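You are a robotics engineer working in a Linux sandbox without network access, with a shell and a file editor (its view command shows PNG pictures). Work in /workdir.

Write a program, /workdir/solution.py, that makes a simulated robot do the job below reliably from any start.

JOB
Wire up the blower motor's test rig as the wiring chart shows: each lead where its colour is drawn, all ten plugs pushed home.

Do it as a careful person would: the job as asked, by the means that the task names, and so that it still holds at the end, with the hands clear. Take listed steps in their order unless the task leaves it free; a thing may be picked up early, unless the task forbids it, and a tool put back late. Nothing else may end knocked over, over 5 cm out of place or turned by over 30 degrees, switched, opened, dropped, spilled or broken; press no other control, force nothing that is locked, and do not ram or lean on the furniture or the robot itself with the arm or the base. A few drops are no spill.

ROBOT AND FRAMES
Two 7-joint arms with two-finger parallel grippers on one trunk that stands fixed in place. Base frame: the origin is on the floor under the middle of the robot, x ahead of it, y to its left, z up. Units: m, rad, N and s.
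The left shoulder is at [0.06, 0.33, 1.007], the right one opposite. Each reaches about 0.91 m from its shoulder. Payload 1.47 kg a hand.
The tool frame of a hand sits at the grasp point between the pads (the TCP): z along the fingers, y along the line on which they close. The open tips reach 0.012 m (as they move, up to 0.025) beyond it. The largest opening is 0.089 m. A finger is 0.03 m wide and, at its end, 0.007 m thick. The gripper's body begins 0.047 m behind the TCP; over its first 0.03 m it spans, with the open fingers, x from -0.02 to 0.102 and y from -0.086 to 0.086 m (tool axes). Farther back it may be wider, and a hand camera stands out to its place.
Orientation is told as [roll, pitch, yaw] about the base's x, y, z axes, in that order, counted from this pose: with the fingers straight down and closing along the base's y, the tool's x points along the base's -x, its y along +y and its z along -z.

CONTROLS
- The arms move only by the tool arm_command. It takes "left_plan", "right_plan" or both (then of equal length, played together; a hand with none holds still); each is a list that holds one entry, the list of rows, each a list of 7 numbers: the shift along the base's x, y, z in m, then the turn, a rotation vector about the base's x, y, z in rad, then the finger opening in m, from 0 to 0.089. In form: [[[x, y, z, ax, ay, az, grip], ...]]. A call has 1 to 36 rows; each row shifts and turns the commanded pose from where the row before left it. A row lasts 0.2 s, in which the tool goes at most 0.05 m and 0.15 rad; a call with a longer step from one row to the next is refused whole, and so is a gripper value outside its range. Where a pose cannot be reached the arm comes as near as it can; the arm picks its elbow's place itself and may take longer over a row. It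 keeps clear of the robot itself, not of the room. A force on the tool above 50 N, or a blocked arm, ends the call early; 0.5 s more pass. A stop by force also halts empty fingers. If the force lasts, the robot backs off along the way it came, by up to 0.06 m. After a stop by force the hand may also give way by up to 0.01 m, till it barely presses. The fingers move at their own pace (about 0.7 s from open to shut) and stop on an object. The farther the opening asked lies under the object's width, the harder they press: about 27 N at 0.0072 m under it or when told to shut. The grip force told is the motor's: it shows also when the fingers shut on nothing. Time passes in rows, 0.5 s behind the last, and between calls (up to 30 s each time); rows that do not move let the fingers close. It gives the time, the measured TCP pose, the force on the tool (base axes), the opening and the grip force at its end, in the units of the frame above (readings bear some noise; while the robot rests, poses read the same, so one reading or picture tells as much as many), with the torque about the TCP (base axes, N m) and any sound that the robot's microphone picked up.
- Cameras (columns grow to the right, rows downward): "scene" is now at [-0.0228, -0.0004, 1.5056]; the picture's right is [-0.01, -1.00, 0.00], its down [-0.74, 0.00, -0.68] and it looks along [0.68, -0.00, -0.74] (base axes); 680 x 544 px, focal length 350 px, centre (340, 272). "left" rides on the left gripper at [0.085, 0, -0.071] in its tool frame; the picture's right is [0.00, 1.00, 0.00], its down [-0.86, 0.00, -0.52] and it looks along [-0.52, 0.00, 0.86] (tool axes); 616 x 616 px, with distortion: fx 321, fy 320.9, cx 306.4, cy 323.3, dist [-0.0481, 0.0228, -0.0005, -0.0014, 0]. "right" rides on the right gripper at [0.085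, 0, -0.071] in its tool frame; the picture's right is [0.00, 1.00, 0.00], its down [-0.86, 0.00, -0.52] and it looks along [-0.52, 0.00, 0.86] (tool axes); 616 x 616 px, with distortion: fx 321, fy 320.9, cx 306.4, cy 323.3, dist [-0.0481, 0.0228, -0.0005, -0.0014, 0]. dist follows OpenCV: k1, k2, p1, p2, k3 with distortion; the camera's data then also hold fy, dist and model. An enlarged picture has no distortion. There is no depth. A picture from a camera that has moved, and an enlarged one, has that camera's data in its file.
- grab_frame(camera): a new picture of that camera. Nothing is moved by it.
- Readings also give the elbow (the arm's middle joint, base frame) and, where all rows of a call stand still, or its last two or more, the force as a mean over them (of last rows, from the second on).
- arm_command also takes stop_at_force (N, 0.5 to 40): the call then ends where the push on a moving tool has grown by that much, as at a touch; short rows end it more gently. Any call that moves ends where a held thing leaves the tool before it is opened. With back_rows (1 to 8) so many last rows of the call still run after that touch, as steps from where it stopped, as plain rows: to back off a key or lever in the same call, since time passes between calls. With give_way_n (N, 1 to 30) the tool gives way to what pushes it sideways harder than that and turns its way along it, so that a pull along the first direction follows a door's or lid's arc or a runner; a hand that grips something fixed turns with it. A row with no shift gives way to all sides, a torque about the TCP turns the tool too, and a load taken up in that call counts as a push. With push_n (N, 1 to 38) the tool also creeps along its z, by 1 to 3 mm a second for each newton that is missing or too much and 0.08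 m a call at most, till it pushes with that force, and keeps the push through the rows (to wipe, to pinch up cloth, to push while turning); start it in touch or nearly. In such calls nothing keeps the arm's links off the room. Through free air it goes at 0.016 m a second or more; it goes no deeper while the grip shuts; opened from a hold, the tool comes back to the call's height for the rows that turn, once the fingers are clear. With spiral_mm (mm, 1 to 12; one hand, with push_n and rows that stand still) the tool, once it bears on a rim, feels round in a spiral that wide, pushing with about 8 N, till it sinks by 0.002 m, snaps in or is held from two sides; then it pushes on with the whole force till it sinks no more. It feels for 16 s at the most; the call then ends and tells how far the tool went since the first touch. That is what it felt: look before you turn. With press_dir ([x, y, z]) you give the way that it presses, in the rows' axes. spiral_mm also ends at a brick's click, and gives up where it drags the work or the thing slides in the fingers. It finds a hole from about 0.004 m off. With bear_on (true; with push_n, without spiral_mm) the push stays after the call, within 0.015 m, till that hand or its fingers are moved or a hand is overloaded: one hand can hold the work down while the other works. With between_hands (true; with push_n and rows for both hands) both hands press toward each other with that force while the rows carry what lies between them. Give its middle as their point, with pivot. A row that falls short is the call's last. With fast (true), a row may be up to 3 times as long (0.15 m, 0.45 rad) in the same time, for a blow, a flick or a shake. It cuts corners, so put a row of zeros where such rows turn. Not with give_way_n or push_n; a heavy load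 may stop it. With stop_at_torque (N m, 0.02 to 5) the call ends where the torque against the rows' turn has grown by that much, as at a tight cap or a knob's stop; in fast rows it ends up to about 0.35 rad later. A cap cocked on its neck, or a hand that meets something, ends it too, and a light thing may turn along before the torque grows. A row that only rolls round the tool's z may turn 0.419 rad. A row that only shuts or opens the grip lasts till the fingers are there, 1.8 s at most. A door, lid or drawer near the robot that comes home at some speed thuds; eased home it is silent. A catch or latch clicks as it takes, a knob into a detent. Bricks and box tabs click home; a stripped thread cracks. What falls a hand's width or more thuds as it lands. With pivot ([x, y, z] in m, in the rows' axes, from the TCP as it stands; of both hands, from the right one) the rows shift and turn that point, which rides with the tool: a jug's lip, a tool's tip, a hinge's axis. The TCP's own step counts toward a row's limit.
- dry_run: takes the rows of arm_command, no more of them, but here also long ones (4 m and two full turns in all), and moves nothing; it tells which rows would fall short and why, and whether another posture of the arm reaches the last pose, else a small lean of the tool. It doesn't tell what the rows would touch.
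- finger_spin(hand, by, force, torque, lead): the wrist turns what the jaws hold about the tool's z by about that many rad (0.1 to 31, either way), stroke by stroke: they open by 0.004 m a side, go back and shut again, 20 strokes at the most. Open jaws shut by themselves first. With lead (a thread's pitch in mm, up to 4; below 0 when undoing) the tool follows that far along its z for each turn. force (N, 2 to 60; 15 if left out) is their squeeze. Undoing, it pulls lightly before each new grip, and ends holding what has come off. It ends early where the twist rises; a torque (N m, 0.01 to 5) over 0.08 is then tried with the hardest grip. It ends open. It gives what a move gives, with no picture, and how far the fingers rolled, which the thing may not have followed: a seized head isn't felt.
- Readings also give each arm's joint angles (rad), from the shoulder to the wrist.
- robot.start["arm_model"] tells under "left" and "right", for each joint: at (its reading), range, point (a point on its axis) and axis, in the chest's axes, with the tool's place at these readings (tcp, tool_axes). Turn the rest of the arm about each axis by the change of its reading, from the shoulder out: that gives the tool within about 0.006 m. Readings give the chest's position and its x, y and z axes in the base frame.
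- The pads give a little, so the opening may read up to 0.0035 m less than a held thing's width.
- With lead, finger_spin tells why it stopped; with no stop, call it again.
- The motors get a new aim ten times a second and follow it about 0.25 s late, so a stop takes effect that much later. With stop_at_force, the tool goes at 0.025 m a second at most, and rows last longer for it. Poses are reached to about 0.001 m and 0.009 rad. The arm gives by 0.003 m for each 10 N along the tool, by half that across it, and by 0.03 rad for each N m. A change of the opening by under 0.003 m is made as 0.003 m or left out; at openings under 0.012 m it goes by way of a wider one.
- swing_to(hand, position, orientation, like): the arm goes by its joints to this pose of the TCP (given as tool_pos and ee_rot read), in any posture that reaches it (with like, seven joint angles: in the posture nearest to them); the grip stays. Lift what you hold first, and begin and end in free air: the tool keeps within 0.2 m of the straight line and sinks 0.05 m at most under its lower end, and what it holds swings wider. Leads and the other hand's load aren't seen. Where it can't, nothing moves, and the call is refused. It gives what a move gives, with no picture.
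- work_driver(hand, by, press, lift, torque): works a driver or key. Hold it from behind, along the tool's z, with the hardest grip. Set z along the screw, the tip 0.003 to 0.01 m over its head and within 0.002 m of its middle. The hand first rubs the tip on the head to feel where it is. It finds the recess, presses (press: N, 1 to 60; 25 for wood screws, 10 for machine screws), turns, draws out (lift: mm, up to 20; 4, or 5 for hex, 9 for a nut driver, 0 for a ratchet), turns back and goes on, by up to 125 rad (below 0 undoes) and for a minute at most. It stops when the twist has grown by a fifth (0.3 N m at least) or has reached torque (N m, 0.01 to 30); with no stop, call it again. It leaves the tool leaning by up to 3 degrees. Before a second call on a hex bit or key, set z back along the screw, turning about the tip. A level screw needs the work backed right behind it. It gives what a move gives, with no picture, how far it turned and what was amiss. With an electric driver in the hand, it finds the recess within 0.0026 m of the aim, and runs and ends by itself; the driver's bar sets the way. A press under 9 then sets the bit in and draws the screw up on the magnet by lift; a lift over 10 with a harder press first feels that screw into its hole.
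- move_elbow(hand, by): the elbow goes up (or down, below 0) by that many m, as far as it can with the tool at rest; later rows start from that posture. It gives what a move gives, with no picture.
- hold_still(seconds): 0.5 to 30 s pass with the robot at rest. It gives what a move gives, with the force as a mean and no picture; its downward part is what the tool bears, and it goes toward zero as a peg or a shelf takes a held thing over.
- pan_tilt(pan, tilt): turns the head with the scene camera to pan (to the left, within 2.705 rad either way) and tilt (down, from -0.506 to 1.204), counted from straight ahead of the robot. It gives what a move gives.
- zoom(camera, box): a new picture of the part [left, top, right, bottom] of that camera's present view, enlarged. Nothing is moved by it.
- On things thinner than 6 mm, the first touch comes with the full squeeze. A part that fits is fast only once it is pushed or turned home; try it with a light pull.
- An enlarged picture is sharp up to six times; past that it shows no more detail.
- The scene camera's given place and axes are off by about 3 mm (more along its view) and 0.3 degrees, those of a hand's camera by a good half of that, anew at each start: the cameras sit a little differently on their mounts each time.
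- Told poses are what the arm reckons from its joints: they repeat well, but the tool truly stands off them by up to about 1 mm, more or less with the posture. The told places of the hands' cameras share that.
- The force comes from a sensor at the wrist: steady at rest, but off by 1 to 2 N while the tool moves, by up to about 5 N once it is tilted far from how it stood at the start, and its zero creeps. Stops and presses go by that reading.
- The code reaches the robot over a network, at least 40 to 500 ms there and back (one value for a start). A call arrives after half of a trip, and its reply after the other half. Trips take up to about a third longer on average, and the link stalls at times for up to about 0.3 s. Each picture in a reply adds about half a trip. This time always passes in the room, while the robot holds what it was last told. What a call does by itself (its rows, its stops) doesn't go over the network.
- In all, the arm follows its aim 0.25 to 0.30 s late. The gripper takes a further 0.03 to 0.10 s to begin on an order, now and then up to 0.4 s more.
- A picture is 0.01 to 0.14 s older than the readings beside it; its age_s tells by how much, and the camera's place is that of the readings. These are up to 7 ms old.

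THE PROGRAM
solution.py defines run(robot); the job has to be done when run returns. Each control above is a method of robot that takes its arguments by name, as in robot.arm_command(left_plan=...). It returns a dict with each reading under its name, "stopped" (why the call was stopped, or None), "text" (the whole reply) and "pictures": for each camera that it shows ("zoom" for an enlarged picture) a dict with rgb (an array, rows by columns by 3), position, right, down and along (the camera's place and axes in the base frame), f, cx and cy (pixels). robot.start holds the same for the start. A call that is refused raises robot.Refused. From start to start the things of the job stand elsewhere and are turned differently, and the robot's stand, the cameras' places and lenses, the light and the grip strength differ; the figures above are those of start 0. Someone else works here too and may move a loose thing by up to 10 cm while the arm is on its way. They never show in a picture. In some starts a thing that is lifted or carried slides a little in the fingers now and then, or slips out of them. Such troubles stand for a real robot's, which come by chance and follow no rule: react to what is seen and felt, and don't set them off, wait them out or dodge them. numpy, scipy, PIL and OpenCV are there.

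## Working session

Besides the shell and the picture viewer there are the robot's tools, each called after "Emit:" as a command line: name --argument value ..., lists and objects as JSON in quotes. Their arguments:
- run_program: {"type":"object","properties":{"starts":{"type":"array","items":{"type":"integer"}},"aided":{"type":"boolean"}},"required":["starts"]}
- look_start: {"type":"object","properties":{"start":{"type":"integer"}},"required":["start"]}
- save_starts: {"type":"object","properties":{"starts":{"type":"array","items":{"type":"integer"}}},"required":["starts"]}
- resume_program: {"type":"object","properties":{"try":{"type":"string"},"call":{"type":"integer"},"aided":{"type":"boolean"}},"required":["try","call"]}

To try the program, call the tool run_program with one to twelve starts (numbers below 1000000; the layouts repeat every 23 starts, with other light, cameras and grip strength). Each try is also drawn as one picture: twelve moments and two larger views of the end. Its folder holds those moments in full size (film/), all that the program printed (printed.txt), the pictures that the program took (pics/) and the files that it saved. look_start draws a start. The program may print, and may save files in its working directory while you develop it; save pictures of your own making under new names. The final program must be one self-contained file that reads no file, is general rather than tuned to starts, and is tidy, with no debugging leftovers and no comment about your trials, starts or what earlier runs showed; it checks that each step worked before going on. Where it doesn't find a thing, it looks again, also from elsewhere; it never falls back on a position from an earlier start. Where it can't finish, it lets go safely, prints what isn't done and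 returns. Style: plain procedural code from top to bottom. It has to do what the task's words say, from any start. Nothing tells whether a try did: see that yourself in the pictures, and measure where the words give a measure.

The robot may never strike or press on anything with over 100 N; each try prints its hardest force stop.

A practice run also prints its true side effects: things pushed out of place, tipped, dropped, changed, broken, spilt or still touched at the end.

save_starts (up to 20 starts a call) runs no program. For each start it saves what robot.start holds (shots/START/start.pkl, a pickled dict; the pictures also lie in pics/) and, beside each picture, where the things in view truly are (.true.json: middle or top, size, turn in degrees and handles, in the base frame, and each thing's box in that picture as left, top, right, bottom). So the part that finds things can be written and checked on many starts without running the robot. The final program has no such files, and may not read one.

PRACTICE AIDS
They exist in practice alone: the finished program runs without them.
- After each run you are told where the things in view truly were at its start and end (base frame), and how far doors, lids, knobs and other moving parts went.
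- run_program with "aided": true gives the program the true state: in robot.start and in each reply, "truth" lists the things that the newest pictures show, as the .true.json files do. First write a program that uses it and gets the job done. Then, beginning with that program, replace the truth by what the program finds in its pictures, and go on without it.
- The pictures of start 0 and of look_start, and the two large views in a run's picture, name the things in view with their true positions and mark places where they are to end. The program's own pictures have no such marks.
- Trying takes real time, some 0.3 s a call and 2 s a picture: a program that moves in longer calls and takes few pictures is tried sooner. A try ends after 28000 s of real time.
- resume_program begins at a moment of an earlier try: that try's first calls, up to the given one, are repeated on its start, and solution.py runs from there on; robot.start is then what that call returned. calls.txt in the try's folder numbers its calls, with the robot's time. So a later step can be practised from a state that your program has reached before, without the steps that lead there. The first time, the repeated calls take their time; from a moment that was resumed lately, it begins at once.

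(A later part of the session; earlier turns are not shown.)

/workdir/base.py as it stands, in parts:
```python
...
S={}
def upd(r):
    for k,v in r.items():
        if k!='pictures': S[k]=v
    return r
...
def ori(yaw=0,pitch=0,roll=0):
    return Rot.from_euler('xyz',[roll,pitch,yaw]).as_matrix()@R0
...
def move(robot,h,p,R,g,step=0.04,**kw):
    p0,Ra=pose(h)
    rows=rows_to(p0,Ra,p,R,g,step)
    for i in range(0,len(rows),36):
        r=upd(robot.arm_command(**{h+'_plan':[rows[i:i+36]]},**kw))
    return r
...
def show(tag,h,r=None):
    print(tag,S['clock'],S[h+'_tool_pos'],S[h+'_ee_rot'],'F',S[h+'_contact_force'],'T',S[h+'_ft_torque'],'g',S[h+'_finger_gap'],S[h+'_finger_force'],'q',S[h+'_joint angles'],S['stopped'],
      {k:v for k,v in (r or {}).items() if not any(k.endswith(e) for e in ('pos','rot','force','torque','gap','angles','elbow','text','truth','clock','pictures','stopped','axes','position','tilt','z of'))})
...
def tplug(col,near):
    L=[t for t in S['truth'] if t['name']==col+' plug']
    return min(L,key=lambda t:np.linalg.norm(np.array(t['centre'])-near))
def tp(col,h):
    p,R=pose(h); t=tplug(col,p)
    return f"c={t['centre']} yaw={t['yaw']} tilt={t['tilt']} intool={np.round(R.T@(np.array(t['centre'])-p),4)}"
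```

```bash
cd /workdir; cat >> base.py <<'EOF'
def proj(pic,P):
    d=np.asarray(P,float)-pic['position']; z=d@pic['along']
    return np.stack([pic['cx']+pic['f']*(d@pic['right'])/z,pic['cy']+pic['f']*(d@pic['down'])/z],-1)
def zbox(pic,P):
    uv=proj(pic,P); H,W=pic['rgb'].shape[:2]
    lo=np.clip(uv.min(0),0,[W,H]); hi=np.clip(uv.max(0),0,[W,H])
    return [float(lo[0]),float(lo[1]),float(hi[0]),float(hi[1])]
def keept(name,pic):
    pic=dict(pic); pic['truth']=S.get('truth'); pic['state']={k:v for k,v in S.items() if k.endswith(('pos','rot','gap'))}
    pickle.dump(pic,open(name+'.pkl','wb'))
EOF
cat base.py > solution.py; cat >> solution.py <<'EOF'
def run(robot):
    upd(robot.start)
    for h,s in (('left',1),('right',-1)):
        r=upd(robot.swing_to(hand=h,position=[0.38,s*0.55,0.98],orientation=[0,0,s*0.6],like=[-1.6,0.6,1.6,2.2,-0.6,1.3,-2.3])); show('swing',h,r)
    upd(robot.pan_tilt(pan=0,tilt=0.76))
    sc=upd(robot.grab_frame(camera='scene'))['pictures']['scene']; keept('scene',sc)
    keept('chart',upd(robot.zoom(camera='scene',box=zbox(sc,[[0.9,0.4,1.2],[0.9,-0.4,1.2],[0.9,0,0.8]])))['pictures']['zoom'])
    keept('rig',upd(robot.zoom(camera='scene',box=zbox(sc,[[0.66,0.45,0.72],[0.66,-0.45,0.72],[0.8,0,0.82]])))['pictures']['zoom'])
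    for i,(a,b) in enumerate([(-0.68,0.03),(-0.03,0.72)]):
        keept(f'tile{i}',upd(robot.zoom(camera='scene',box=zbox(sc,[[0.47,a,0.72],[0.47,b,0.72],[0.75,a,0.72],[0.75,b,0.72]])))['pictures']['zoom'])
    truth=S['truth']
    for h,s in (('left',1),('right',-1)):
        for i,(y,z) in enumerate([(0.24,0.84),(0.06,0.84)]):
            r=move(robot,h,[0.58,s*y,z],ori(0,-0.21),0.089,step=0.049); show('look',h,r)
            keept(f'sock_{h}{i}',upd(robot.grab_frame(camera=h))['pictures'][h])
        upd(robot.hold_still(seconds=0.5))
        col='black' if s<0 else ['yellow','green','blue'][int(time.time())%3]
        t=tplug(col,np.array([0.6,s*0.7,0.72]))
        th=np.radians(12); yaw=np.radians(90+t['yaw']); yaw=(yaw+np.pi)%(2*np.pi)-np.pi; a=np.array([np.cos(yaw),np.sin(yaw),0])
        c=np.array(t['centre']); front=c+a*0.0065
        R=ori(yaw,-th)
        tip=front-a*(0.005+0.015*np.cos(th)); tip[2]=0.721+0.015*np.sin(th)
        p=tip-0.025*R[:,2]
        r=move(robot,h,p+[0,0,0.11]+a*0.07,ori(yaw,0),0.05,step=0.049); keept(f'top_{h}',upd(robot.grab_frame(camera=h))['pictures'][h])
        r=move(robot,h,p+[0,0,0.04],R,0.026); keept(f'hover_{h}',upd(robot.grab_frame(camera=h))['pictures'][h])
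        r=move(robot,h,p,R,0.026,step=0.01); show('at',h,r)
        r=move(robot,h,p,R,0.0); print('shut',S[h+'_finger_gap'],S[h+'_finger_force'],tp(col,h))
        r=move(robot,h,p+[0,0,0.04],R,0.0); print('lift',tp(col,h))
        keept(f'hand_{h}0',upd(robot.zoom(camera=h,box=[240,325,372,457]))['pictures']['zoom'])
        r=move(robot,h,[0.58,s*0.3,0.79],ori(0,-th),0.0); print('carry',tp(col,h))
        keept(f'hand_{h}1',upd(robot.zoom(camera=h,box=[240,325,372,457]))['pictures']['zoom'])
        r=move(robot,h,p+[0,0,0.04],R,0.0); print('back',tp(col,h))
        r=move(robot,h,p+[0,0,0.003],R,0.0); print('down',tp(col,h))
        r=move(robot,h,p+[0,0,0.003],R,0.026)
        r=move(robot,h,[0.45,s*0.5,0.95],R,0.026,step=0.049)
EOF
```

```text
(no output)
```

Emit:
run_program --starts '[1,4,5,15,17,22]' --aided true

```text
start 1: the program ran to its end; ended at 59 s after 46 calls; force stops 0; side effects: none; picture: runs/009_start1/film.png
truly, at the start (base frame, m): green test lead middle [0.533, 0.137, 0.723]; green plug middle [0.541, 0.321, 0.726], turned -3.0 degrees; green plug middle [0.524, -0.046, 0.726], turned 177.0 degrees; red test lead middle [0.666, -0.325, 0.723]; red plug middle [0.639, -0.143, 0.726], turned 9.0 degrees; red plug middle [0.694, -0.506, 0.726], turned -172.0 degrees; blue test lead middle [0.576, 0.128, 0.723]; blue plug middle [0.577, 0.311, 0.726], turned -1.0 degrees; blue plug middle [0.574, -0.056, 0.726], turned 179.0 degrees; black test lead middle [0.589, -0.334, 0.723]; black plug middle [0.586, -0.15, 0.726], turned 1.0 degrees; black plug middle [0.592, -0.517, 0.726], turned -179.0 degrees; yellow test lead middle [0.648, 0.228, 0.723]; yellow plug middle [0.634, 0.411, 0.726], turned 4.0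 degrees; yellow plug middle [0.662, 0.045, 0.726], turned -176.0 degrees
truly, at the end (base frame, m): green test lead middle [0.498, 0.149, 0.723]; green plug middle [0.545, 0.324, 0.726], turned -19.0 degrees; green plug middle [0.523, -0.026, 0.726], turned -152.0 degrees; red test lead middle [0.666, -0.325, 0.723]; red plug middle [0.639, -0.143, 0.726], turned 9.0 degrees; red plug middle [0.694, -0.506, 0.726], turned -172.0 degrees; blue test lead middle [0.576, 0.128, 0.723]; blue plug middle [0.577, 0.311, 0.726], turned -1.0 degrees; blue plug middle [0.574, -0.056, 0.726], turned 179.0 degrees; black test lead middle [0.589, -0.336, 0.723]; black plug middle [0.583, -0.152, 0.726], turned 3.0 degrees; black plug middle [0.591, -0.519, 0.726], turned -180.0 degrees; yellow test lead middle [0.648, 0.228, 0.723]; yellow plug middle [0.634, 0.411, 0.726], turned 4.0 degrees; yellow plug middle [0.662, 0.045, 0.726], turned -176.0 degrees
swing 4.0 [0.3802, 0.5502, 0.9801] [0.0, 0.0, 0.597] F [-0.1, 0.2, 0.0] T [-0.03, -0.02, 0.0] g 0.0889 0.0 q [-2.218, 0.998, 2.032, 2.217, -0.853, 1.545, -2.419] None {}
swing 8.8 [0.38, -0.5498, 0.9803] [0.005, -0.002, -0.597] F [0.4, 0.1, 0.0] T [-0.02, 0.06, 0.0] g 0.0889 0.1 q [-2.227, 0.995, 2.033, 2.22, -0.848, 1.536, -2.424] None {}
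look 12.8 [0.5802, 0.2398, 0.8398] [0.003, -0.206, 0.002] F [0.7, 0.3, -0.1] T [-0.05, 0.09, -0.01] g 0.0889 0.0 q [-1.035, 0.885, 1.386, 2.091, -1.196, 0.991, -2.19] None {}
look 15.1 [0.5803, 0.061, 0.8403] [-0.009, -0.216, 0.0] F [-0.1, -0.2, 0.0] T [0.01, 0.0, 0.02] g 0.0889 0.0 q [-0.506, 0.935, 1.274, 1.845, -1.203, 1.079, -1.93] None {}
at 22.7 [0.5403, 0.302, 0.7481] [0.0, -0.208, 1.515] F [-0.2, -0.3, 0.3] T [0.02, -0.02, -0.01] g 0.0259 0.1 q [-0.824, 0.764, 1.018, 2.1, -1.119, 0.972, -0.733] None {}
shut 0.0119 27.4 c=[0.541, 0.322, 0.727] yaw=-3.0 tilt=91 intool=[-0.0142 -0.0003  0.0258]
lift c=[0.541, 0.321, 0.767] yaw=-2.0 tilt=91 intool=[-0.0133 -0.0004  0.025 ]
carry c=[0.6, 0.3, 0.767] yaw=-90.0 tilt=91 intool=[-0.0137  0.0002  0.0256]
back c=[0.541, 0.322, 0.766] yaw=-3.0 tilt=91 intool=[-0.0142 -0.0004  0.026 ]
down c=[0.542, 0.321, 0.729] yaw=-3.0 tilt=91 intool=[-0.0138 -0.0006  0.0257]
look 38.1 [0.5791, -0.2404, 0.8395] [-0.007, -0.206, -0.002] F [0.1, 0.0, -0.1] T [0.0, 0.0, 0.02] g 0.0889 0.1 q [-1.037, 0.874, 1.384, 2.096, -1.194, 0.988, -2.189] None {}
look 39.5 [0.5812, -0.0604, 0.8396] [0.002, -0.213, -0.007] F [0.3, -0.4, -0.1] T [0.06, 0.03, 0.03] g 0.0889 0.0 q [-0.489, 0.922, 1.255, 1.836, -1.189, 1.077, -1.927] None {}
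at 46.8 [0.5916, -0.4975, 0.748] [-0.002, -0.206, -1.555] F [0.0, -0.3, 0.2] T [0.04, 0.0, 0.01] g 0.0259 0.0 q [-1.037, 0.874, 0.925, 1.848, -1.133, 0.981, -1.119] None {}
shut 0.0119 28.6 c=[0.592, -0.518, 0.726] yaw=-179.0 tilt=90 intool=[-0.0146 -0.0001  0.0255]
lift c=[0.592, -0.519, 0.767] yaw=-179.0 tilt=90 intool=[-0.0146 -0.0008  0.0259]
carry c=[0.598, -0.301, 0.769] yaw=-90.0 tilt=90 intool=[-0.0136 -0.0005  0.0254]
back c=[0.593, -0.517, 0.766] yaw=-179.0 tilt=90 intool=[-0.0149 -0.0002  0.0256]
down c=[0.591, -0.519, 0.73] yaw=-179.0 tilt=91 intool=[-0.0146 -0.0002  0.0254]

start 4: the program ran to its end; ended at 64 s after 46 calls; force stops 0; side effects: none; picture: runs/009_start4/film.png
truly, at the start (base frame, m): green test lead middle [0.622, 0.035, 0.723]; green plug middle [0.636, 0.218, 0.726], turned -4.0 degrees; green plug middle [0.607, -0.148, 0.726], turned 175.0 degrees; red test lead middle [0.64, -0.22, 0.724]; red plug middle [0.663, -0.039, 0.726], turned -10.0 degrees; red plug middle [0.61, -0.401, 0.726], turned 169.0 degrees; blue test lead middle [0.616, 0.207, 0.723]; blue plug middle [0.666, 0.383, 0.726], turned -16.0 degrees; blue plug middle [0.565, 0.031, 0.726], turned 164.0 degrees; black test lead middle [0.64, -0.344, 0.723]; black plug middle [0.667, -0.164, 0.726], turned -18.0 degrees; black plug middle [0.629, -0.526, 0.726], turned 175.0 degrees; yellow test lead middle [0.68, 0.255, 0.723]; yellow plug middle [0.719, 0.435, 0.726], turned -10.0 degrees; yellow plug middle [0.659, 0.073, 0.726], turned -180.0 degrees
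truly, at the end (base frame, m): green test lead middle [0.622, 0.035, 0.723]; green plug middle [0.636, 0.218, 0.726], turned -4.0 degrees; green plug middle [0.607, -0.148, 0.726], turned 175.0 degrees; red test lead middle [0.642, -0.223, 0.724]; red plug middle [0.662, -0.041, 0.726], turned -6.0 degrees; red plug middle [0.609, -0.402, 0.726], turned 164.0 degrees; blue test lead middle [0.616, 0.207, 0.723]; blue plug middle [0.666, 0.383, 0.726], turned -16.0 degrees; blue plug middle [0.565, 0.031, 0.726], turned 164.0 degrees; black test lead middle [0.635, -0.351, 0.724]; black plug middle [0.653, -0.17, 0.726], turned -7.0 degrees; black plug middle [0.632, -0.521, 0.728], turned -152.0 degrees; yellow test lead middle [0.683, 0.255, 0.723]; yellow plug middle [0.719, 0.432, 0.726], turned -32.0 degrees; yellow plug middle [0.667, 0.072, 0.726], turned 178.0 degrees
swing 4.3 [0.3797, 0.5505, 0.9802] [-0.002, 0.0, 0.597] F [0.2, 0.0, -0.2] T [0.0, 0.02, 0.0] g 0.0889 0.0 q [-2.22, 1.0, 2.032, 2.217, -0.852, 1.543, -2.421] None {}
swing 8.8 [0.3798, -0.5496, 0.9802] [0.003, 0.0, -0.6] F [0.3, -0.2, 0.3] T [0.02, 0.05, 0.0] g 0.0889 0.2 q [-2.224, 1.0, 2.033, 2.218, -0.85, 1.541, -2.417] None {}
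look 13.5 [0.5791, 0.2384, 0.8406] [0.005, -0.213, 0.002] F [0.1, -0.4, 0.1] T [0.04, 0.01, 0.01] g 0.0889 0.0 q [-1.04, 0.878, 1.389, 2.1, -1.201, 0.986, -2.183] None {}
look 15.2 [0.5798, 0.0608, 0.8398] [-0.002, -0.209, 0.004] F [-0.3, -0.8, 0.0] T [0.07, -0.02, 0.02] g 0.0889 0.0 q [-0.499, 0.937, 1.272, 1.84, -1.201, 1.091, -1.927] None {}
at 22.8 [0.7165, 0.4152, 0.7476] [0.0, -0.207, 1.396] F [0.4, 0.1, 0.3] T [0.02, 0.03, 0.02] g 0.0259 0.2 q [-0.606, 1.115, 0.855, 1.309, -1.091, 1.147, -1.293] None {}
shut 0.0119 27.9 c=[0.72, 0.437, 0.727] yaw=-10.0 tilt=90 intool=[-0.0153 -0.0002  0.0254]
lift c=[0.719, 0.437, 0.768] yaw=-10.0 tilt=90 intool=[-0.0154  0.0001  0.0251]
carry c=[0.6, 0.3, 0.768] yaw=-90.0 tilt=90 intool=[-0.0153 -0.0001  0.0251]
back c=[0.72, 0.436, 0.767] yaw=-10.0 tilt=90 intool=[-0.0151 -0.0006  0.0247]
down c=[0.719, 0.436, 0.73] yaw=-10.0 tilt=90 intool=[-0.0148  0.0002  0.0251]
look 39.1 [0.5803, -0.2414, 0.8399] [-0.002, -0.208, -0.003] F [0.3, -0.6, 0.4] T [0.05, 0.01, 0.01] g 0.0889 0.0 q [-1.042, 0.883, 1.388, 2.093, -1.196, 0.988, -2.192] None {}
look 41.5 [0.5803, -0.0599, 0.8401] [0.0, -0.215, -0.002] F [-0.3, 0.4, 0.2] T [-0.06, -0.03, -0.01] g 0.0889 0.1 q [-0.496, 0.934, 1.271, 1.84, -1.203, 1.089, -1.925] None {}
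at 50.1 [0.6308, -0.5065, 0.748] [0.004, -0.208, -1.66] F [0.1, 0.3, 0.2] T [-0.04, 0.01, 0.0] g 0.0259 0.0 q [-0.927, 0.963, 0.888, 1.648, -1.1, 1.059, -1.086] None {}
shut 0.0119 27.8 c=[0.629, -0.528, 0.726] yaw=175.0 tilt=90 intool=[-0.0153  0.0005  0.0259]
lift c=[0.629, -0.528, 0.767] yaw=176.0 tilt=90 intool=[-0.0147  0.      0.0258]
carry c=[0.6, -0.3, 0.768] yaw=-91.0 tilt=90 intool=[-0.0151 -0.      0.0255]
back c=[0.629, -0.528, 0.767] yaw=175.0 tilt=90 intool=[-0.0152  0.      0.0254]
down c=[0.629, -0.528, 0.729] yaw=175.0 tilt=90 intool=[-0.015   0.0002  0.0259]

start 5: the program ran to its end; ended at 63 s after 46 calls; force stops 0; side effects: none; picture: runs/009_start5/film.png
truly, at the start (base frame, m): green test lead middle [0.631, 0.136, 0.723]; green plug middle [0.63, 0.32, 0.726], turned 0.0 degrees; green plug middle [0.633, -0.047, 0.726], turned -180.0 degrees; red test lead middle [0.608, -0.296, 0.723]; red plug middle [0.646, -0.116, 0.726], turned -10.0 degrees; red plug middle [0.576, -0.477, 0.726], turned 176.0 degrees; blue test lead middle [0.599, 0.31, 0.723]; blue plug middle [0.606, 0.493, 0.726], turned -2.0 degrees; blue plug middle [0.595, 0.127, 0.726], turned 178.0 degrees; black test lead middle [0.594, -0.303, 0.724]; black plug middle [0.551, -0.128, 0.726], turned 3.0 degrees; black plug middle [0.656, -0.475, 0.726], turned -163.0 degrees; yellow test lead middle [0.583, 0.21, 0.724]; yellow plug middle [0.625, 0.387, 0.726], turned -14.0 degrees; yellow plug middle [0.541, 0.031, 0.726], turned 166.0 degrees
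truly, at the end (base frame, m): green test lead middle [0.631, 0.136, 0.723]; green plug middle [0.63, 0.32, 0.726], turned 0.0 degrees; green plug middle [0.633, -0.047, 0.726], turned -180.0 degrees; red test lead middle [0.608, -0.296, 0.723]; red plug middle [0.646, -0.116, 0.726], turned -10.0 degrees; red plug middle [0.576, -0.477, 0.726], turned 176.0 degrees; blue test lead middle [0.599, 0.31, 0.723]; blue plug middle [0.606, 0.493, 0.726], turned -2.0 degrees; blue plug middle [0.595, 0.127, 0.726], turned 178.0 degrees; black test lead middle [0.604, -0.299, 0.724]; black plug middle [0.548, -0.125, 0.726], turned 18.0 degrees; black plug middle [0.656, -0.475, 0.726], turned -164.0 degrees; yellow test lead middle [0.581, 0.211, 0.724]; yellow plug middle [0.625, 0.389, 0.726], turned -15.0 degrees; yellow plug middle [0.542, 0.032, 0.726], turned 168.0 degrees
swing 5.3 [0.3797, 0.5503, 0.98] [-0.003, -0.002, 0.6] F [0.1, 0.0, 0.2] T [0.01, 0.02, 0.0] g 0.0887 0.1 q [-2.227, 0.995, 2.033, 2.22, -0.848, 1.536, -2.421] None {}
swing 9.7 [0.38, -0.5503, 0.9798] [-0.001, -0.002, -0.6] F [0.3, -0.4, -0.7] T [0.05, 0.05, 0.0] g 0.0887 0.1 q [-2.218, 1.002, 2.032, 2.218, -0.857, 1.545, -2.414] None {}
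look 13.9 [0.5801, 0.2399, 0.8398] [0.005, -0.206, 0.003] F [0.6, -0.5, -0.3] T [0.07, 0.06, 0.01] g 0.0887 0.0 q [-1.033, 0.874, 1.382, 2.091, -1.189, 0.988, -2.19] None {}
look 15.8 [0.5797, 0.0594, 0.8399] [-0.003, -0.211, -0.003] F [0.0, -0.3, 0.0] T [0.04, 0.01, 0.0] g 0.0887 0.0 q [-0.497, 0.932, 1.267, 1.84, -1.196, 1.084, -1.934] None {}
at 22.9 [0.6209, 0.368, 0.7481] [0.0, -0.206, 1.323] F [0.4, -0.3, 0.1] T [0.04, 0.06, 0.0] g 0.0261 0.1 q [-0.808, 0.902, 0.949, 1.827, -1.154, 1.007, -1.112] None {}
shut 0.0119 22.8 c=[0.625, 0.389, 0.726] yaw=-14.0 tilt=90 intool=[-0.0153  0.0003  0.0259]
lift c=[0.625, 0.389, 0.767] yaw=-14.0 tilt=90 intool=[-0.0153  0.0002  0.0261]
carry c=[0.599, 0.3, 0.768] yaw=-90.0 tilt=90 intool=[-0.0142 -0.0002  0.0251]
back c=[0.625, 0.389, 0.767] yaw=-14.0 tilt=90 intool=[-0.0152  0.0006  0.0259]
down c=[0.625, 0.389, 0.729] yaw=-14.0 tilt=90 intool=[-0.0151  0.0004  0.0258]
look 38.4 [0.5793, -0.2413, 0.8412] [0.004, -0.205, -0.003] F [-0.4, -0.1, -0.6] T [0.01, -0.09, 0.0] g 0.0887 0.1 q [-1.045, 0.878, 1.389, 2.094, -1.185, 0.984, -2.199] None {}
look 40.7 [0.5808, -0.0605, 0.8382] [-0.002, -0.213, 0.0] F [0.0, -0.2, -0.2] T [0.03, -0.01, 0.0] g 0.0887 0.1 q [-0.492, 0.935, 1.265, 1.836, -1.203, 1.089, -1.929] None {}
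at 49.2 [0.6503, -0.4567, 0.7483] [-0.003, -0.209, -1.272] F [-0.1, 0.4, 0.2] T [-0.06, -0.01, 0.0] g 0.0261 0.0 q [-0.887, 0.986, 0.934, 1.672, -1.175, 1.026, -1.349] None {}
shut 0.0119 23.2 c=[0.657, -0.475, 0.727] yaw=-163.0 tilt=90 intool=[-0.0141  0.0003  0.0257]
lift c=[0.656, -0.476, 0.766] yaw=-163.0 tilt=90 intool=[-0.0133  0.0004  0.0256]
carry c=[0.599, -0.299, 0.768] yaw=-90.0 tilt=90 intool=[-0.0139  0.0002  0.0254]
back c=[0.657, -0.474, 0.768] yaw=-163.0 tilt=90 intool=[-0.0138  0.0003  0.025 ]
down c=[0.656, -0.476, 0.728] yaw=-163.0 tilt=90 intool=[-0.0138  0.0004  0.0256]

start 15: the program ran to its end; ended at 69 s after 46 calls; force stops 0; side effects: none; picture: runs/009_start15/film.png
truly, at the start (base frame, m): green test lead middle [0.632, 0.14, 0.723]; green plug middle [0.653, 0.322, 0.726], turned -7.0 degrees; green plug middle [0.612, -0.042, 0.726], turned 174.0 degrees; red test lead middle [0.63, -0.291, 0.723]; red plug middle [0.659, -0.11, 0.726], turned -9.0 degrees; red plug middle [0.603, -0.472, 0.726], turned 171.0 degrees; blue test lead middle [0.544, 0.217, 0.723]; blue plug middle [0.564, 0.4, 0.726], turned -6.0 degrees; blue plug middle [0.523, 0.035, 0.726], turned 173.0 degrees; black test lead middle [0.558, -0.271, 0.723]; black plug middle [0.576, -0.088, 0.726], turned -6.0 degrees; black plug middle [0.54, -0.453, 0.726], turned 174.0 degrees; yellow test lead middle [0.652, 0.253, 0.723]; yellow plug middle [0.64, 0.436, 0.726], turned 4.0 degrees; yellow plug middle [0.665, 0.07, 0.726], turned -176.0 degrees
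truly, at the end (base frame, m): green test lead middle [0.632, 0.14, 0.723]; green plug middle [0.653, 0.322, 0.726], turned -7.0 degrees; green plug middle [0.612, -0.042, 0.726], turned 174.0 degrees; red test lead middle [0.63, -0.291, 0.723]; red plug middle [0.659, -0.11, 0.726], turned -9.0 degrees; red plug middle [0.603, -0.472, 0.726], turned 171.0 degrees; blue test lead middle [0.542, 0.218, 0.723]; blue plug middle [0.564, 0.4, 0.726], turned -8.0 degrees; blue plug middle [0.525, 0.036, 0.726], turned 175.0 degrees; black test lead middle [0.558, -0.271, 0.723]; black plug middle [0.574, -0.088, 0.726], turned -4.0 degrees; black plug middle [0.539, -0.453, 0.726], turned 173.0 degrees; yellow test lead middle [0.652, 0.253, 0.723]; yellow plug middle [0.64, 0.436, 0.726], turned 4.0 degrees; yellow plug middle [0.665, 0.07, 0.726], turned -176.0 degrees
swing 4.5 [0.3796, 0.5499, 0.9804] [-0.005, -0.002, 0.599] F [0.0, -0.4, -0.2] T [0.06, -0.01, 0.0] g 0.0888 0.1 q [-2.224, 0.998, 2.033, 2.218, -0.85, 1.539, -2.423] None {}
swing 9.7 [0.3802, -0.5495, 0.9806] [-0.003, 0.0, -0.599] F [0.1, 0.0, 0.0] T [0.01, -0.01, -0.02] g 0.0888 0.1 q [-2.21, 1.007, 2.033, 2.215, -0.86, 1.555, -2.41] None {}
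look 15.0 [0.5798, 0.2411, 0.839] [0.002, -0.206, -0.002] F [0.2, 0.2, 0.3] T [-0.01, 0.01, 0.01] g 0.0888 0.0 q [-1.04, 0.881, 1.384, 2.094, -1.194, 0.984, -2.197] None {}
look 17.7 [0.5805, 0.0609, 0.8408] [0.0, -0.216, 0.0] F [0.0, -0.3, -0.3] T [0.05, -0.01, 0.01] g 0.0888 0.0 q [-0.497, 0.93, 1.269, 1.84, -1.201, 1.087, -1.929] None {}
at 26.5 [0.5624, 0.3811, 0.7489] [0.0, -0.213, 1.469] F [0.1, -0.6, -0.1] T [0.08, 0.01, 0.01] g 0.026 0.0 q [-0.951, 0.796, 1.0, 2.042, -1.157, 0.963, -0.93] None {}
shut 0.012 24.7 c=[0.564, 0.4, 0.726] yaw=-6.0 tilt=90 intool=[-0.0133 -0.0004  0.0264]
lift c=[0.565, 0.4, 0.766] yaw=-7.0 tilt=91 intool=[-0.0136 -0.0006  0.026 ]
carry c=[0.599, 0.3, 0.766] yaw=-90.0 tilt=90 intool=[-0.0133 -0.0001  0.0263]
back c=[0.564, 0.401, 0.767] yaw=-6.0 tilt=90 intool=[-0.0137  0.0003  0.0258]
down c=[0.564, 0.4, 0.728] yaw=-7.0 tilt=90 intool=[-0.0136 -0.0005  0.0267]
look 43.0 [0.5793, -0.2395, 0.8396] [0.0, -0.211, -0.002] F [0.5, 0.2, -0.1] T [-0.01, 0.07, -0.01] g 0.0888 0.0 q [-1.044, 0.881, 1.388, 2.1, -1.199, 0.981, -2.189] None {}
look 45.6 [0.5813, -0.0626, 0.8401] [0.004, -0.212, -0.002] F [0.0, -0.1, 0.4] T [0.02, 0.03, 0.0] g 0.0888 0.0 q [-0.504, 0.937, 1.272, 1.84, -1.201, 1.087, -1.934] None {}
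at 55.7 [0.5418, -0.4348, 0.7477] [0.002, -0.216, -1.677] F [0.7, 0.6, 1.1] T [-0.01, 0.09, -0.03] g 0.026 0.1 q [-1.072, 0.773, 0.998, 2.072, -1.14, 0.963, -0.833] None {}
shut 0.012 24.8 c=[0.54, -0.452, 0.727] yaw=174.0 tilt=90 intool=[-0.0134 -0.0005  0.0249]
lift c=[0.54, -0.453, 0.767] yaw=174.0 tilt=90 intool=[-0.0132  0.0006  0.0254]
carry c=[0.599, -0.299, 0.769] yaw=-90.0 tilt=90 intool=[-0.0133  0.0003  0.025 ]
back c=[0.54, -0.453, 0.766] yaw=174.0 tilt=90 intool=[-0.0135  0.0004  0.025 ]
down c=[0.54, -0.452, 0.729] yaw=175.0 tilt=90 intool=[-0.0131 -0.0001  0.0256]

start 17: the program ran to its end; ended at 82 s after 46 calls; force stops 0; side effects: none; picture: runs/009_start17/film.png
truly, at the start (base frame, m): green test lead middle [0.553, 0.309, 0.723]; green plug middle [0.573, 0.491, 0.726], turned -6.0 degrees; green plug middle [0.533, 0.127, 0.726], turned 174.0 degrees; red test lead middle [0.643, -0.295, 0.723]; red plug middle [0.635, -0.112, 0.726], turned 3.0 degrees; red plug middle [0.651, -0.479, 0.726], turned -177.0 degrees; blue test lead middle [0.666, 0.323, 0.723]; blue plug middle [0.684, 0.505, 0.726], turned -6.0 degrees; blue plug middle [0.648, 0.14, 0.726], turned 174.0 degrees; black test lead middle [0.574, -0.277, 0.723]; black plug middle [0.585, -0.093, 0.726], turned -3.0 degrees; black plug middle [0.563, -0.46, 0.726], turned 176.0 degrees; yellow test lead middle [0.622, 0.284, 0.723]; yellow plug middle [0.641, 0.467, 0.726], turned -6.0 degrees; yellow plug middle [0.604, 0.101, 0.726], turned 174.0 degrees
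truly, at the end (base frame, m): green test lead middle [0.553, 0.309, 0.723]; green plug middle [0.573, 0.491, 0.726], turned -6.0 degrees; green plug middle [0.533, 0.127, 0.726], turned 174.0 degrees; red test lead middle [0.643, -0.295, 0.723]; red plug middle [0.635, -0.112, 0.726], turned 3.0 degrees; red plug middle [0.651, -0.479, 0.726], turned -177.0 degrees; blue test lead middle [0.665, 0.324, 0.723]; blue plug middle [0.68, 0.507, 0.726], turned -6.0 degrees; blue plug middle [0.655, 0.141, 0.726], turned 177.0 degrees; black test lead middle [0.575, -0.277, 0.723]; black plug middle [0.583, -0.094, 0.726], turned -2.0 degrees; black plug middle [0.562, -0.46, 0.726], turned 175.0 degrees; yellow test lead middle [0.622, 0.284, 0.723]; yellow plug middle [0.641, 0.467, 0.726], turned -6.0 degrees; yellow plug middle [0.604, 0.101, 0.726], turned 174.0 degrees
swing 4.2 [0.3803, 0.5505, 0.9807] [-0.002, 0.002, 0.604] F [0.7, 0.2, 0.3] T [-0.03, 0.1, 0.0] g 0.0888 0.1 q [-2.218, 0.998, 2.032, 2.213, -0.85, 1.545, -2.416] None {}
swing 9.0 [0.3796, -0.5503, 0.9801] [0.0, -0.005, -0.597] F [0.0, 0.1, -0.5] T [-0.02, 0.0, 0.0] g 0.0888 0.0 q [-2.224, 0.998, 2.035, 2.222, -0.855, 1.539, -2.419] None {}
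look 16.2 [0.5798, 0.2404, 0.8405] [0.003, -0.21, -0.002] F [1.4, 0.1, 0.3] T [-0.01, 0.23, 0.02] g 0.0888 0.0 q [-1.038, 0.867, 1.381, 2.096, -1.185, 0.977, -2.199] None {}
look 19.3 [0.5806, 0.0613, 0.8403] [0.002, -0.211, -0.002] F [0.2, -0.1, -0.2] T [0.02, 0.04, 0.01] g 0.0888 0.1 q [-0.496, 0.93, 1.267, 1.836, -1.196, 1.089, -1.934] None {}
at 30.9 [0.6815, 0.4859, 0.7483] [-0.001, -0.208, 1.468] F [0.7, -0.2, -0.8] T [0.05, 0.09, 0.04] g 0.026 0.1 q [-0.792, 1.059, 0.876, 1.45, -1.112, 1.1, -1.283] None {}
shut 0.012 28.0 c=[0.684, 0.506, 0.726] yaw=-7.0 tilt=91 intool=[-0.0142 -0.0003  0.0257]
lift c=[0.684, 0.506, 0.767] yaw=-6.0 tilt=91 intool=[-0.0144 -0.0001  0.0258]
carry c=[0.599, 0.301, 0.768] yaw=-89.0 tilt=91 intool=[-0.0135  0.      0.0253]
back c=[0.684, 0.506, 0.767] yaw=-7.0 tilt=91 intool=[-0.0141  0.0005  0.0251]
down c=[0.684, 0.505, 0.73] yaw=-6.0 tilt=91 intool=[-0.0141  0.0002  0.0252]
look 50.5 [0.5803, -0.241, 0.8403] [0.002, -0.204, -0.005] F [0.1, 0.1, -0.2] T [-0.03, 0.0, -0.01] g 0.0888 0.1 q [-1.042, 0.888, 1.389, 2.091, -1.194, 0.991, -2.194] None {}
look 53.7 [0.5806, -0.0605, 0.8403] [-0.002, -0.213, 0.0] F [-0.1, -0.1, -0.2] T [0.01, -0.01, 0.0] g 0.0888 0.1 q [-0.49, 0.918, 1.257, 1.84, -1.187, 1.077, -1.934] None {}
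at 65.0 [0.5649, -0.4412, 0.7487] [-0.002, -0.208, -1.637] F [0.2, 0.2, -0.1] T [-0.04, 0.05, -0.01] g 0.026 0.0 q [-1.026, 0.813, 0.974, 1.984, -1.127, 0.981, -0.909] None {}
shut 0.012 28.4 c=[0.563, -0.46, 0.726] yaw=177.0 tilt=91 intool=[-0.013  -0.0006  0.0262]
lift c=[0.562, -0.46, 0.766] yaw=176.0 tilt=91 intool=[-0.0138 -0.0001  0.0262]
carry c=[0.6, -0.298, 0.767] yaw=-90.0 tilt=91 intool=[-0.0146  0.0012  0.0262]
back c=[0.564, -0.46, 0.766] yaw=176.0 tilt=91 intool=[-0.0133 -0.0006  0.0253]
down c=[0.562, -0.46, 0.729] yaw=176.0 tilt=91 intool=[-0.0136 -0.0006  0.0262]

start 22: the program ran to its end; ended at 62 s after 46 calls; force stops 0; side effects: none; picture: runs/009_start22/film.png
truly, at the start (base frame, m): green test lead middle [0.589, 0.465, 0.723]; green plug middle [0.526, 0.637, 0.726], turned 19.0 degrees; green plug middle [0.676, 0.304, 0.726], turned -146.0 degrees; red test lead middle [0.634, -0.169, 0.723]; red plug middle [0.654, 0.014, 0.726], turned -6.0 degrees; red plug middle [0.617, -0.351, 0.726], turned 177.0 degrees; blue test lead middle [0.56, 0.352, 0.723]; blue plug middle [0.538, 0.534, 0.726], turned 7.0 degrees; blue plug middle [0.582, 0.17, 0.726], turned -173.0 degrees; black test lead middle [0.598, -0.1, 0.723]; black plug middle [0.552, 0.078, 0.726], turned 14.0 degrees; black plug middle [0.645, -0.277, 0.726], turned -163.0 degrees; yellow test lead middle [0.622, 0.379, 0.724]; yellow plug middle [0.596, 0.56, 0.726], turned 9.0 degrees; yellow plug middle [0.657, 0.199, 0.726], turned -168.0 degrees
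truly, at the end (base frame, m): green test lead middle [0.589, 0.465, 0.723]; green plug middle [0.526, 0.637, 0.726], turned 19.0 degrees; green plug middle [0.676, 0.303, 0.726], turned -145.0 degrees; red test lead middle [0.633, -0.165, 0.723]; red plug middle [0.654, 0.017, 0.726], turned -7.0 degrees; red plug middle [0.618, -0.348, 0.726], turned 176.0 degrees; blue test lead middle [0.559, 0.354, 0.723]; blue plug middle [0.537, 0.536, 0.726], turned 6.0 degrees; blue plug middle [0.584, 0.172, 0.726], turned -171.0 degrees; black test lead middle [0.548, -0.134, 0.723]; black plug middle [0.541, 0.027, 0.726], turned -26.0 degrees; black plug middle [0.651, -0.278, 0.726], turned -139.0 degrees; yellow test lead middle [0.623, 0.379, 0.724]; yellow plug middle [0.596, 0.56, 0.726], turned 9.0 degrees; yellow plug middle [0.657, 0.199, 0.726], turned -168.0 degrees
swing 6.7 [0.3799, 0.55, 0.98] [0.0, -0.002, 0.602] F [0.0, -0.3, 0.1] T [0.04, 0.0, 0.0] g 0.0888 0.1 q [-2.224, 0.995, 2.033, 2.22, -0.85, 1.539, -2.417] None {}
swing 10.6 [0.3797, -0.5506, 0.9796] [0.0, -0.002, -0.595] F [-0.1, -0.2, 0.1] T [0.01, -0.01, 0.0] g 0.0888 0.0 q [-2.218, 1.005, 2.032, 2.22, -0.859, 1.545, -2.419] None {}
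look 15.0 [0.5792, 0.2408, 0.8398] [0.005, -0.206, -0.004] F [-0.8, -0.1, -0.1] T [0.01, -0.11, 0.01] g 0.0888 0.0 q [-1.04, 0.881, 1.388, 2.096, -1.196, 0.99, -2.196] None {}
look 16.7 [0.5814, 0.0604, 0.8395] [-0.003, -0.215, 0.003] F [-0.6, 0.1, 0.2] T [0.0, -0.09, 0.0] g 0.0888 0.2 q [-0.492, 0.922, 1.257, 1.84, -1.19, 1.073, -1.93] None {}
at 24.4 [0.5404, 0.5154, 0.7487] [0.001, -0.208, 1.689] F [-1.1, 1.1, 1.7] T [-0.13, -0.1, -0.01] g 0.0256 0.1 q [-1.194, 0.803, 0.977, 2.009, -1.147, 0.953, -0.993] None {}
shut 0.012 28.0 c=[0.538, 0.535, 0.726] yaw=7.0 tilt=90 intool=[-0.0143 -0.0004  0.0246]
lift c=[0.538, 0.534, 0.768] yaw=7.0 tilt=90 intool=[-0.0137  0.0006  0.025 ]
carry c=[0.598, 0.3, 0.768] yaw=-90.0 tilt=90 intool=[-0.0135  0.0004  0.0245]
back c=[0.538, 0.534, 0.768] yaw=7.0 tilt=90 intool=[-0.0145 -0.0002  0.0246]
down c=[0.538, 0.535, 0.731] yaw=7.0 tilt=90 intool=[-0.0146 -0.      0.0246]
look 39.2 [0.5794, -0.2405, 0.8392] [-0.002, -0.203, 0.0] F [0.0, -0.3, 0.1] T [0.03, -0.01, 0.03] g 0.0888 0.0 q [-1.037, 0.876, 1.381, 2.093, -1.185, 0.984, -2.199] None {}
look 41.6 [0.5813, -0.061, 0.8407] [0.002, -0.213, 0.003] F [-0.3, 0.4, -0.3] T [-0.06, -0.06, -0.01] g 0.0888 0.1 q [-0.501, 0.935, 1.272, 1.838, -1.201, 1.087, -1.936] None {}
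at 49.8 [0.6407, -0.2604, 0.7483] [0.0, -0.213, -1.274] F [0.2, -1.2, 2.2] T [-0.08, 0.04, 0.01] g 0.026 0.5 q [-0.55, 0.963, 0.935, 1.693, -1.136, 1.086, -1.023] None {}
shut 0.0124 27.5 c=[0.645, -0.276, 0.727] yaw=-163.0 tilt=89 intool=[-0.0136  0.0006  0.0248]
lift c=[0.645, -0.277, 0.766] yaw=-163.0 tilt=89 intool=[-0.0134 -0.0002  0.0255]
carry c=[0.598, -0.299, 0.768] yaw=-90.0 tilt=90 intool=[-0.0135  0.0005  0.0254]
back c=[0.645, -0.278, 0.766] yaw=-162.0 tilt=89 intool=[-0.0134 -0.      0.0259]
down c=[0.645, -0.276, 0.73] yaw=-163.0 tilt=89 intool=[-0.0137  0.0002  0.0253]
```

```bash
cd /workdir; for d in $(ls -d runs/* | tail -6); do echo $d; stat -c %y $d/solution.py $d/film.png; grep -v '^swing\|^look\|^at' $d/printed.txt; done; cat $d/printed.txt | grep '^swing\|^look\|^at'
```

```text
runs/009_start1
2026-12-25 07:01:59.848369228 +0000
1970-01-01 00:00:00.000000000 +0000
shut 0.0119 27.4 c=[0.541, 0.322, 0.727] yaw=-3.0 tilt=91 intool=[-0.0142 -0.0003  0.0258]
lift c=[0.541, 0.321, 0.767] yaw=-2.0 tilt=91 intool=[-0.0133 -0.0004  0.025 ]
carry c=[0.6, 0.3, 0.767] yaw=-90.0 tilt=91 intool=[-0.0137  0.0002  0.0256]
back c=[0.541, 0.322, 0.766] yaw=-3.0 tilt=91 intool=[-0.0142 -0.0004  0.026 ]
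down c=[0.542, 0.321, 0.729] yaw=-3.0 tilt=91 intool=[-0.0138 -0.0006  0.0257]
shut 0.0119 28.6 c=[0.592, -0.518, 0.726] yaw=-179.0 tilt=90 intool=[-0.0146 -0.0001  0.0255]
lift c=[0.592, -0.519, 0.767] yaw=-179.0 tilt=90 intool=[-0.0146 -0.0008  0.0259]
carry c=[0.598, -0.301, 0.769] yaw=-90.0 tilt=90 intool=[-0.0136 -0.0005  0.0254]
back c=[0.593, -0.517, 0.766] yaw=-179.0 tilt=90 intool=[-0.0149 -0.0002  0.0256]
down c=[0.591, -0.519, 0.73] yaw=-179.0 tilt=91 intool=[-0.0146 -0.0002  0.0254]
runs/009_start15
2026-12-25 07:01:32.141657050 +0000
1970-01-01 00:00:00.000000000 +0000
shut 0.012 24.7 c=[0.564, 0.4, 0.726] yaw=-6.0 tilt=90 intool=[-0.0133 -0.0004  0.0264]
lift c=[0.565, 0.4, 0.766] yaw=-7.0 tilt=91 intool=[-0.0136 -0.0006  0.026 ]
carry c=[0.599, 0.3, 0.766] yaw=-90.0 tilt=90 intool=[-0.0133 -0.0001  0.0263]
back c=[0.564, 0.401, 0.767] yaw=-6.0 tilt=90 intool=[-0.0137  0.0003  0.0258]
down c=[0.564, 0.4, 0.728] yaw=-7.0 tilt=90 intool=[-0.0136 -0.0005  0.0267]
shut 0.012 24.8 c=[0.54, -0.452, 0.727] yaw=174.0 tilt=90 intool=[-0.0134 -0.0005  0.0249]
lift c=[0.54, -0.453, 0.767] yaw=174.0 tilt=90 intool=[-0.0132  0.0006  0.0254]
carry c=[0.599, -0.299, 0.769] yaw=-90.0 tilt=90 intool=[-0.0133  0.0003  0.025 ]
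back c=[0.54, -0.453, 0.766] yaw=174.0 tilt=90 intool=[-0.0135  0.0004  0.025 ]
down c=[0.54, -0.452, 0.729] yaw=175.0 tilt=90 intool=[-0.0131 -0.0001  0.0256]
runs/009_start17
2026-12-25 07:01:32.904297386 +0000
1970-01-01 00:00:00.000000000 +0000
shut 0.012 28.0 c=[0.684, 0.506, 0.726] yaw=-7.0 tilt=91 intool=[-0.0142 -0.0003  0.0257]
lift c=[0.684, 0.506, 0.767] yaw=-6.0 tilt=91 intool=[-0.0144 -0.0001  0.0258]
carry c=[0.599, 0.301, 0.768] yaw=-89.0 tilt=91 intool=[-0.0135  0.      0.0253]
back c=[0.684, 0.506, 0.767] yaw=-7.0 tilt=91 intool=[-0.0141  0.0005  0.0251]
down c=[0.684, 0.505, 0.73] yaw=-6.0 tilt=91 intool=[-0.0141  0.0002  0.0252]
shut 0.012 28.4 c=[0.563, -0.46, 0.726] yaw=177.0 tilt=91 intool=[-0.013  -0.0006  0.0262]
lift c=[0.562, -0.46, 0.766] yaw=176.0 tilt=91 intool=[-0.0138 -0.0001  0.0262]
carry c=[0.6, -0.298, 0.767] yaw=-90.0 tilt=91 intool=[-0.0146  0.0012  0.0262]
back c=[0.564, -0.46, 0.766] yaw=176.0 tilt=91 intool=[-0.0133 -0.0006  0.0253]
down c=[0.562, -0.46, 0.729] yaw=176.0 tilt=91 intool=[-0.0136 -0.0006  0.0262]
runs/009_start22
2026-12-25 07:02:00.072866668 +0000
1970-01-01 00:00:00.000000000 +0000
shut 0.012 28.0 c=[0.538, 0.535, 0.726] yaw=7.0 tilt=90 intool=[-0.0143 -0.0004  0.0246]
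lift c=[0.538, 0.534, 0.768] yaw=7.0 tilt=90 intool=[-0.0137  0.0006  0.025 ]
carry c=[0.598, 0.3, 0.768] yaw=-90.0 tilt=90 intool=[-0.0135  0.0004  0.0245]
back c=[0.538, 0.534, 0.768] yaw=7.0 tilt=90 intool=[-0.0145 -0.0002  0.0246]
down c=[0.538, 0.535, 0.731] yaw=7.0 tilt=90 intool=[-0.0146 -0.      0.0246]
shut 0.0124 27.5 c=[0.645, -0.276, 0.727] yaw=-163.0 tilt=89 intool=[-0.0136  0.0006  0.0248]
lift c=[0.645, -0.277, 0.766] yaw=-163.0 tilt=89 intool=[-0.0134 -0.0002  0.0255]
carry c=[0.598, -0.299, 0.768] yaw=-90.0 tilt=90 intool=[-0.0135  0.0005  0.0254]
back c=[0.645, -0.278, 0.766] yaw=-162.0 tilt=89 intool=[-0.0134 -0.      0.0259]
down c=[0.645, -0.276, 0.73] yaw=-163.0 tilt=89 intool=[-0.0137  0.0002  0.0253]
runs/009_start4
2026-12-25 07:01:32.520175281 +0000
1970-01-01 00:00:00.000000000 +0000
shut 0.0119 27.9 c=[0.72, 0.437, 0.727] yaw=-10.0 tilt=90 intool=[-0.0153 -0.0002  0.0254]
lift c=[0.719, 0.437, 0.768] yaw=-10.0 tilt=90 intool=[-0.0154  0.0001  0.0251]
carry c=[0.6, 0.3, 0.768] yaw=-90.0 tilt=90 intool=[-0.0153 -0.0001  0.0251]
back c=[0.72, 0.436, 0.767] yaw=-10.0 tilt=90 intool=[-0.0151 -0.0006  0.0247]
down c=[0.719, 0.436, 0.73] yaw=-10.0 tilt=90 intool=[-0.0148  0.0002  0.0251]
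shut 0.0119 27.8 c=[0.629, -0.528, 0.726] yaw=175.0 tilt=90 intool=[-0.0153  0.0005  0.0259]
lift c=[0.629, -0.528, 0.767] yaw=176.0 tilt=90 intool=[-0.0147  0.      0.0258]
carry c=[0.6, -0.3, 0.768] yaw=-91.0 tilt=90 intool=[-0.0151 -0.      0.0255]
back c=[0.629, -0.528, 0.767] yaw=175.0 tilt=90 intool=[-0.0152  0.      0.0254]
down c=[0.629, -0.528, 0.729] yaw=175.0 tilt=90 intool=[-0.015   0.0002  0.0259]
runs/009_start5
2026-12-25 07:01:32.971705054 +0000
1970-01-01 00:00:00.000000000 +0000
shut 0.0119 22.8 c=[0.625, 0.389, 0.726] yaw=-14.0 tilt=90 intool=[-0.0153  0.0003  0.0259]
lift c=[0.625, 0.389, 0.767] yaw=-14.0 tilt=90 intool=[-0.0153  0.0002  0.0261]
carry c=[0.599, 0.3, 0.768] yaw=-90.0 tilt=90 intool=[-0.0142 -0.0002  0.0251]
back c=[0.625, 0.389, 0.767] yaw=-14.0 tilt=90 intool=[-0.0152  0.0006  0.0259]
down c=[0.625, 0.389, 0.729] yaw=-14.0 tilt=90 intool=[-0.0151  0.0004  0.0258]
shut 0.0119 23.2 c=[0.657, -0.475, 0.727] yaw=-163.0 tilt=90 intool=[-0.0141  0.0003  0.0257]
lift c=[0.656, -0.476, 0.766] yaw=-163.0 tilt=90 intool=[-0.0133  0.0004  0.0256]
carry c=[0.599, -0.299, 0.768] yaw=-90.0 tilt=90 intool=[-0.0139  0.0002  0.0254]
back c=[0.657, -0.474, 0.768] yaw=-163.0 tilt=90 intool=[-0.0138  0.0003  0.025 ]
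down c=[0.656, -0.476, 0.728] yaw=-163.0 tilt=90 intool=[-0.0138  0.0004  0.0256]
swing 5.3 [0.3797, 0.5503, 0.98] [-0.003, -0.002, 0.6] F [0.1, 0.0, 0.2] T [0.01, 0.02, 0.0] g 0.0887 0.1 q [-2.227, 0.995, 2.033, 2.22, -0.848, 1.536, -2.421] None {}
swing 9.7 [0.38, -0.5503, 0.9798] [-0.001, -0.002, -0.6] F [0.3, -0.4, -0.7] T [0.05, 0.05, 0.0] g 0.0887 0.1 q [-2.218, 1.002, 2.032, 2.218, -0.857, 1.545, -2.414] None {}
look 13.9 [0.5801, 0.2399, 0.8398] [0.005, -0.206, 0.003] F [0.6, -0.5, -0.3] T [0.07, 0.06, 0.01] g 0.0887 0.0 q [-1.033, 0.874, 1.382, 2.091, -1.189, 0.988, -2.19] None {}
look 15.8 [0.5797, 0.0594, 0.8399] [-0.003, -0.211, -0.003] F [0.0, -0.3, 0.0] T [0.04, 0.01, 0.0] g 0.0887 0.0 q [-0.497, 0.932, 1.267, 1.84, -1.196, 1.084, -1.934] None {}
at 22.9 [0.6209, 0.368, 0.7481] [0.0, -0.206, 1.323] F [0.4, -0.3, 0.1] T [0.04, 0.06, 0.0] g 0.0261 0.1 q [-0.808, 0.902, 0.949, 1.827, -1.154, 1.007, -1.112] None {}
look 38.4 [0.5793, -0.2413, 0.8412] [0.004, -0.205, -0.003] F [-0.4, -0.1, -0.6] T [0.01, -0.09, 0.0] g 0.0887 0.1 q [-1.045, 0.878, 1.389, 2.094, -1.185, 0.984, -2.199] None {}
look 40.7 [0.5808, -0.0605, 0.8382] [-0.002, -0.213, 0.0] F [0.0, -0.2, -0.2] T [0.03, -0.01, 0.0] g 0.0887 0.1 q [-0.492, 0.935, 1.265, 1.836, -1.203, 1.089, -1.929] None {}
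at 49.2 [0.6503, -0.4567, 0.7483] [-0.003, -0.209, -1.272] F [-0.1, 0.4, 0.2] T [-0.06, -0.01, 0.0] g 0.0261 0.0 q [-0.887, 0.986, 0.934, 1.672, -1.175, 1.026, -1.349] None {}
```

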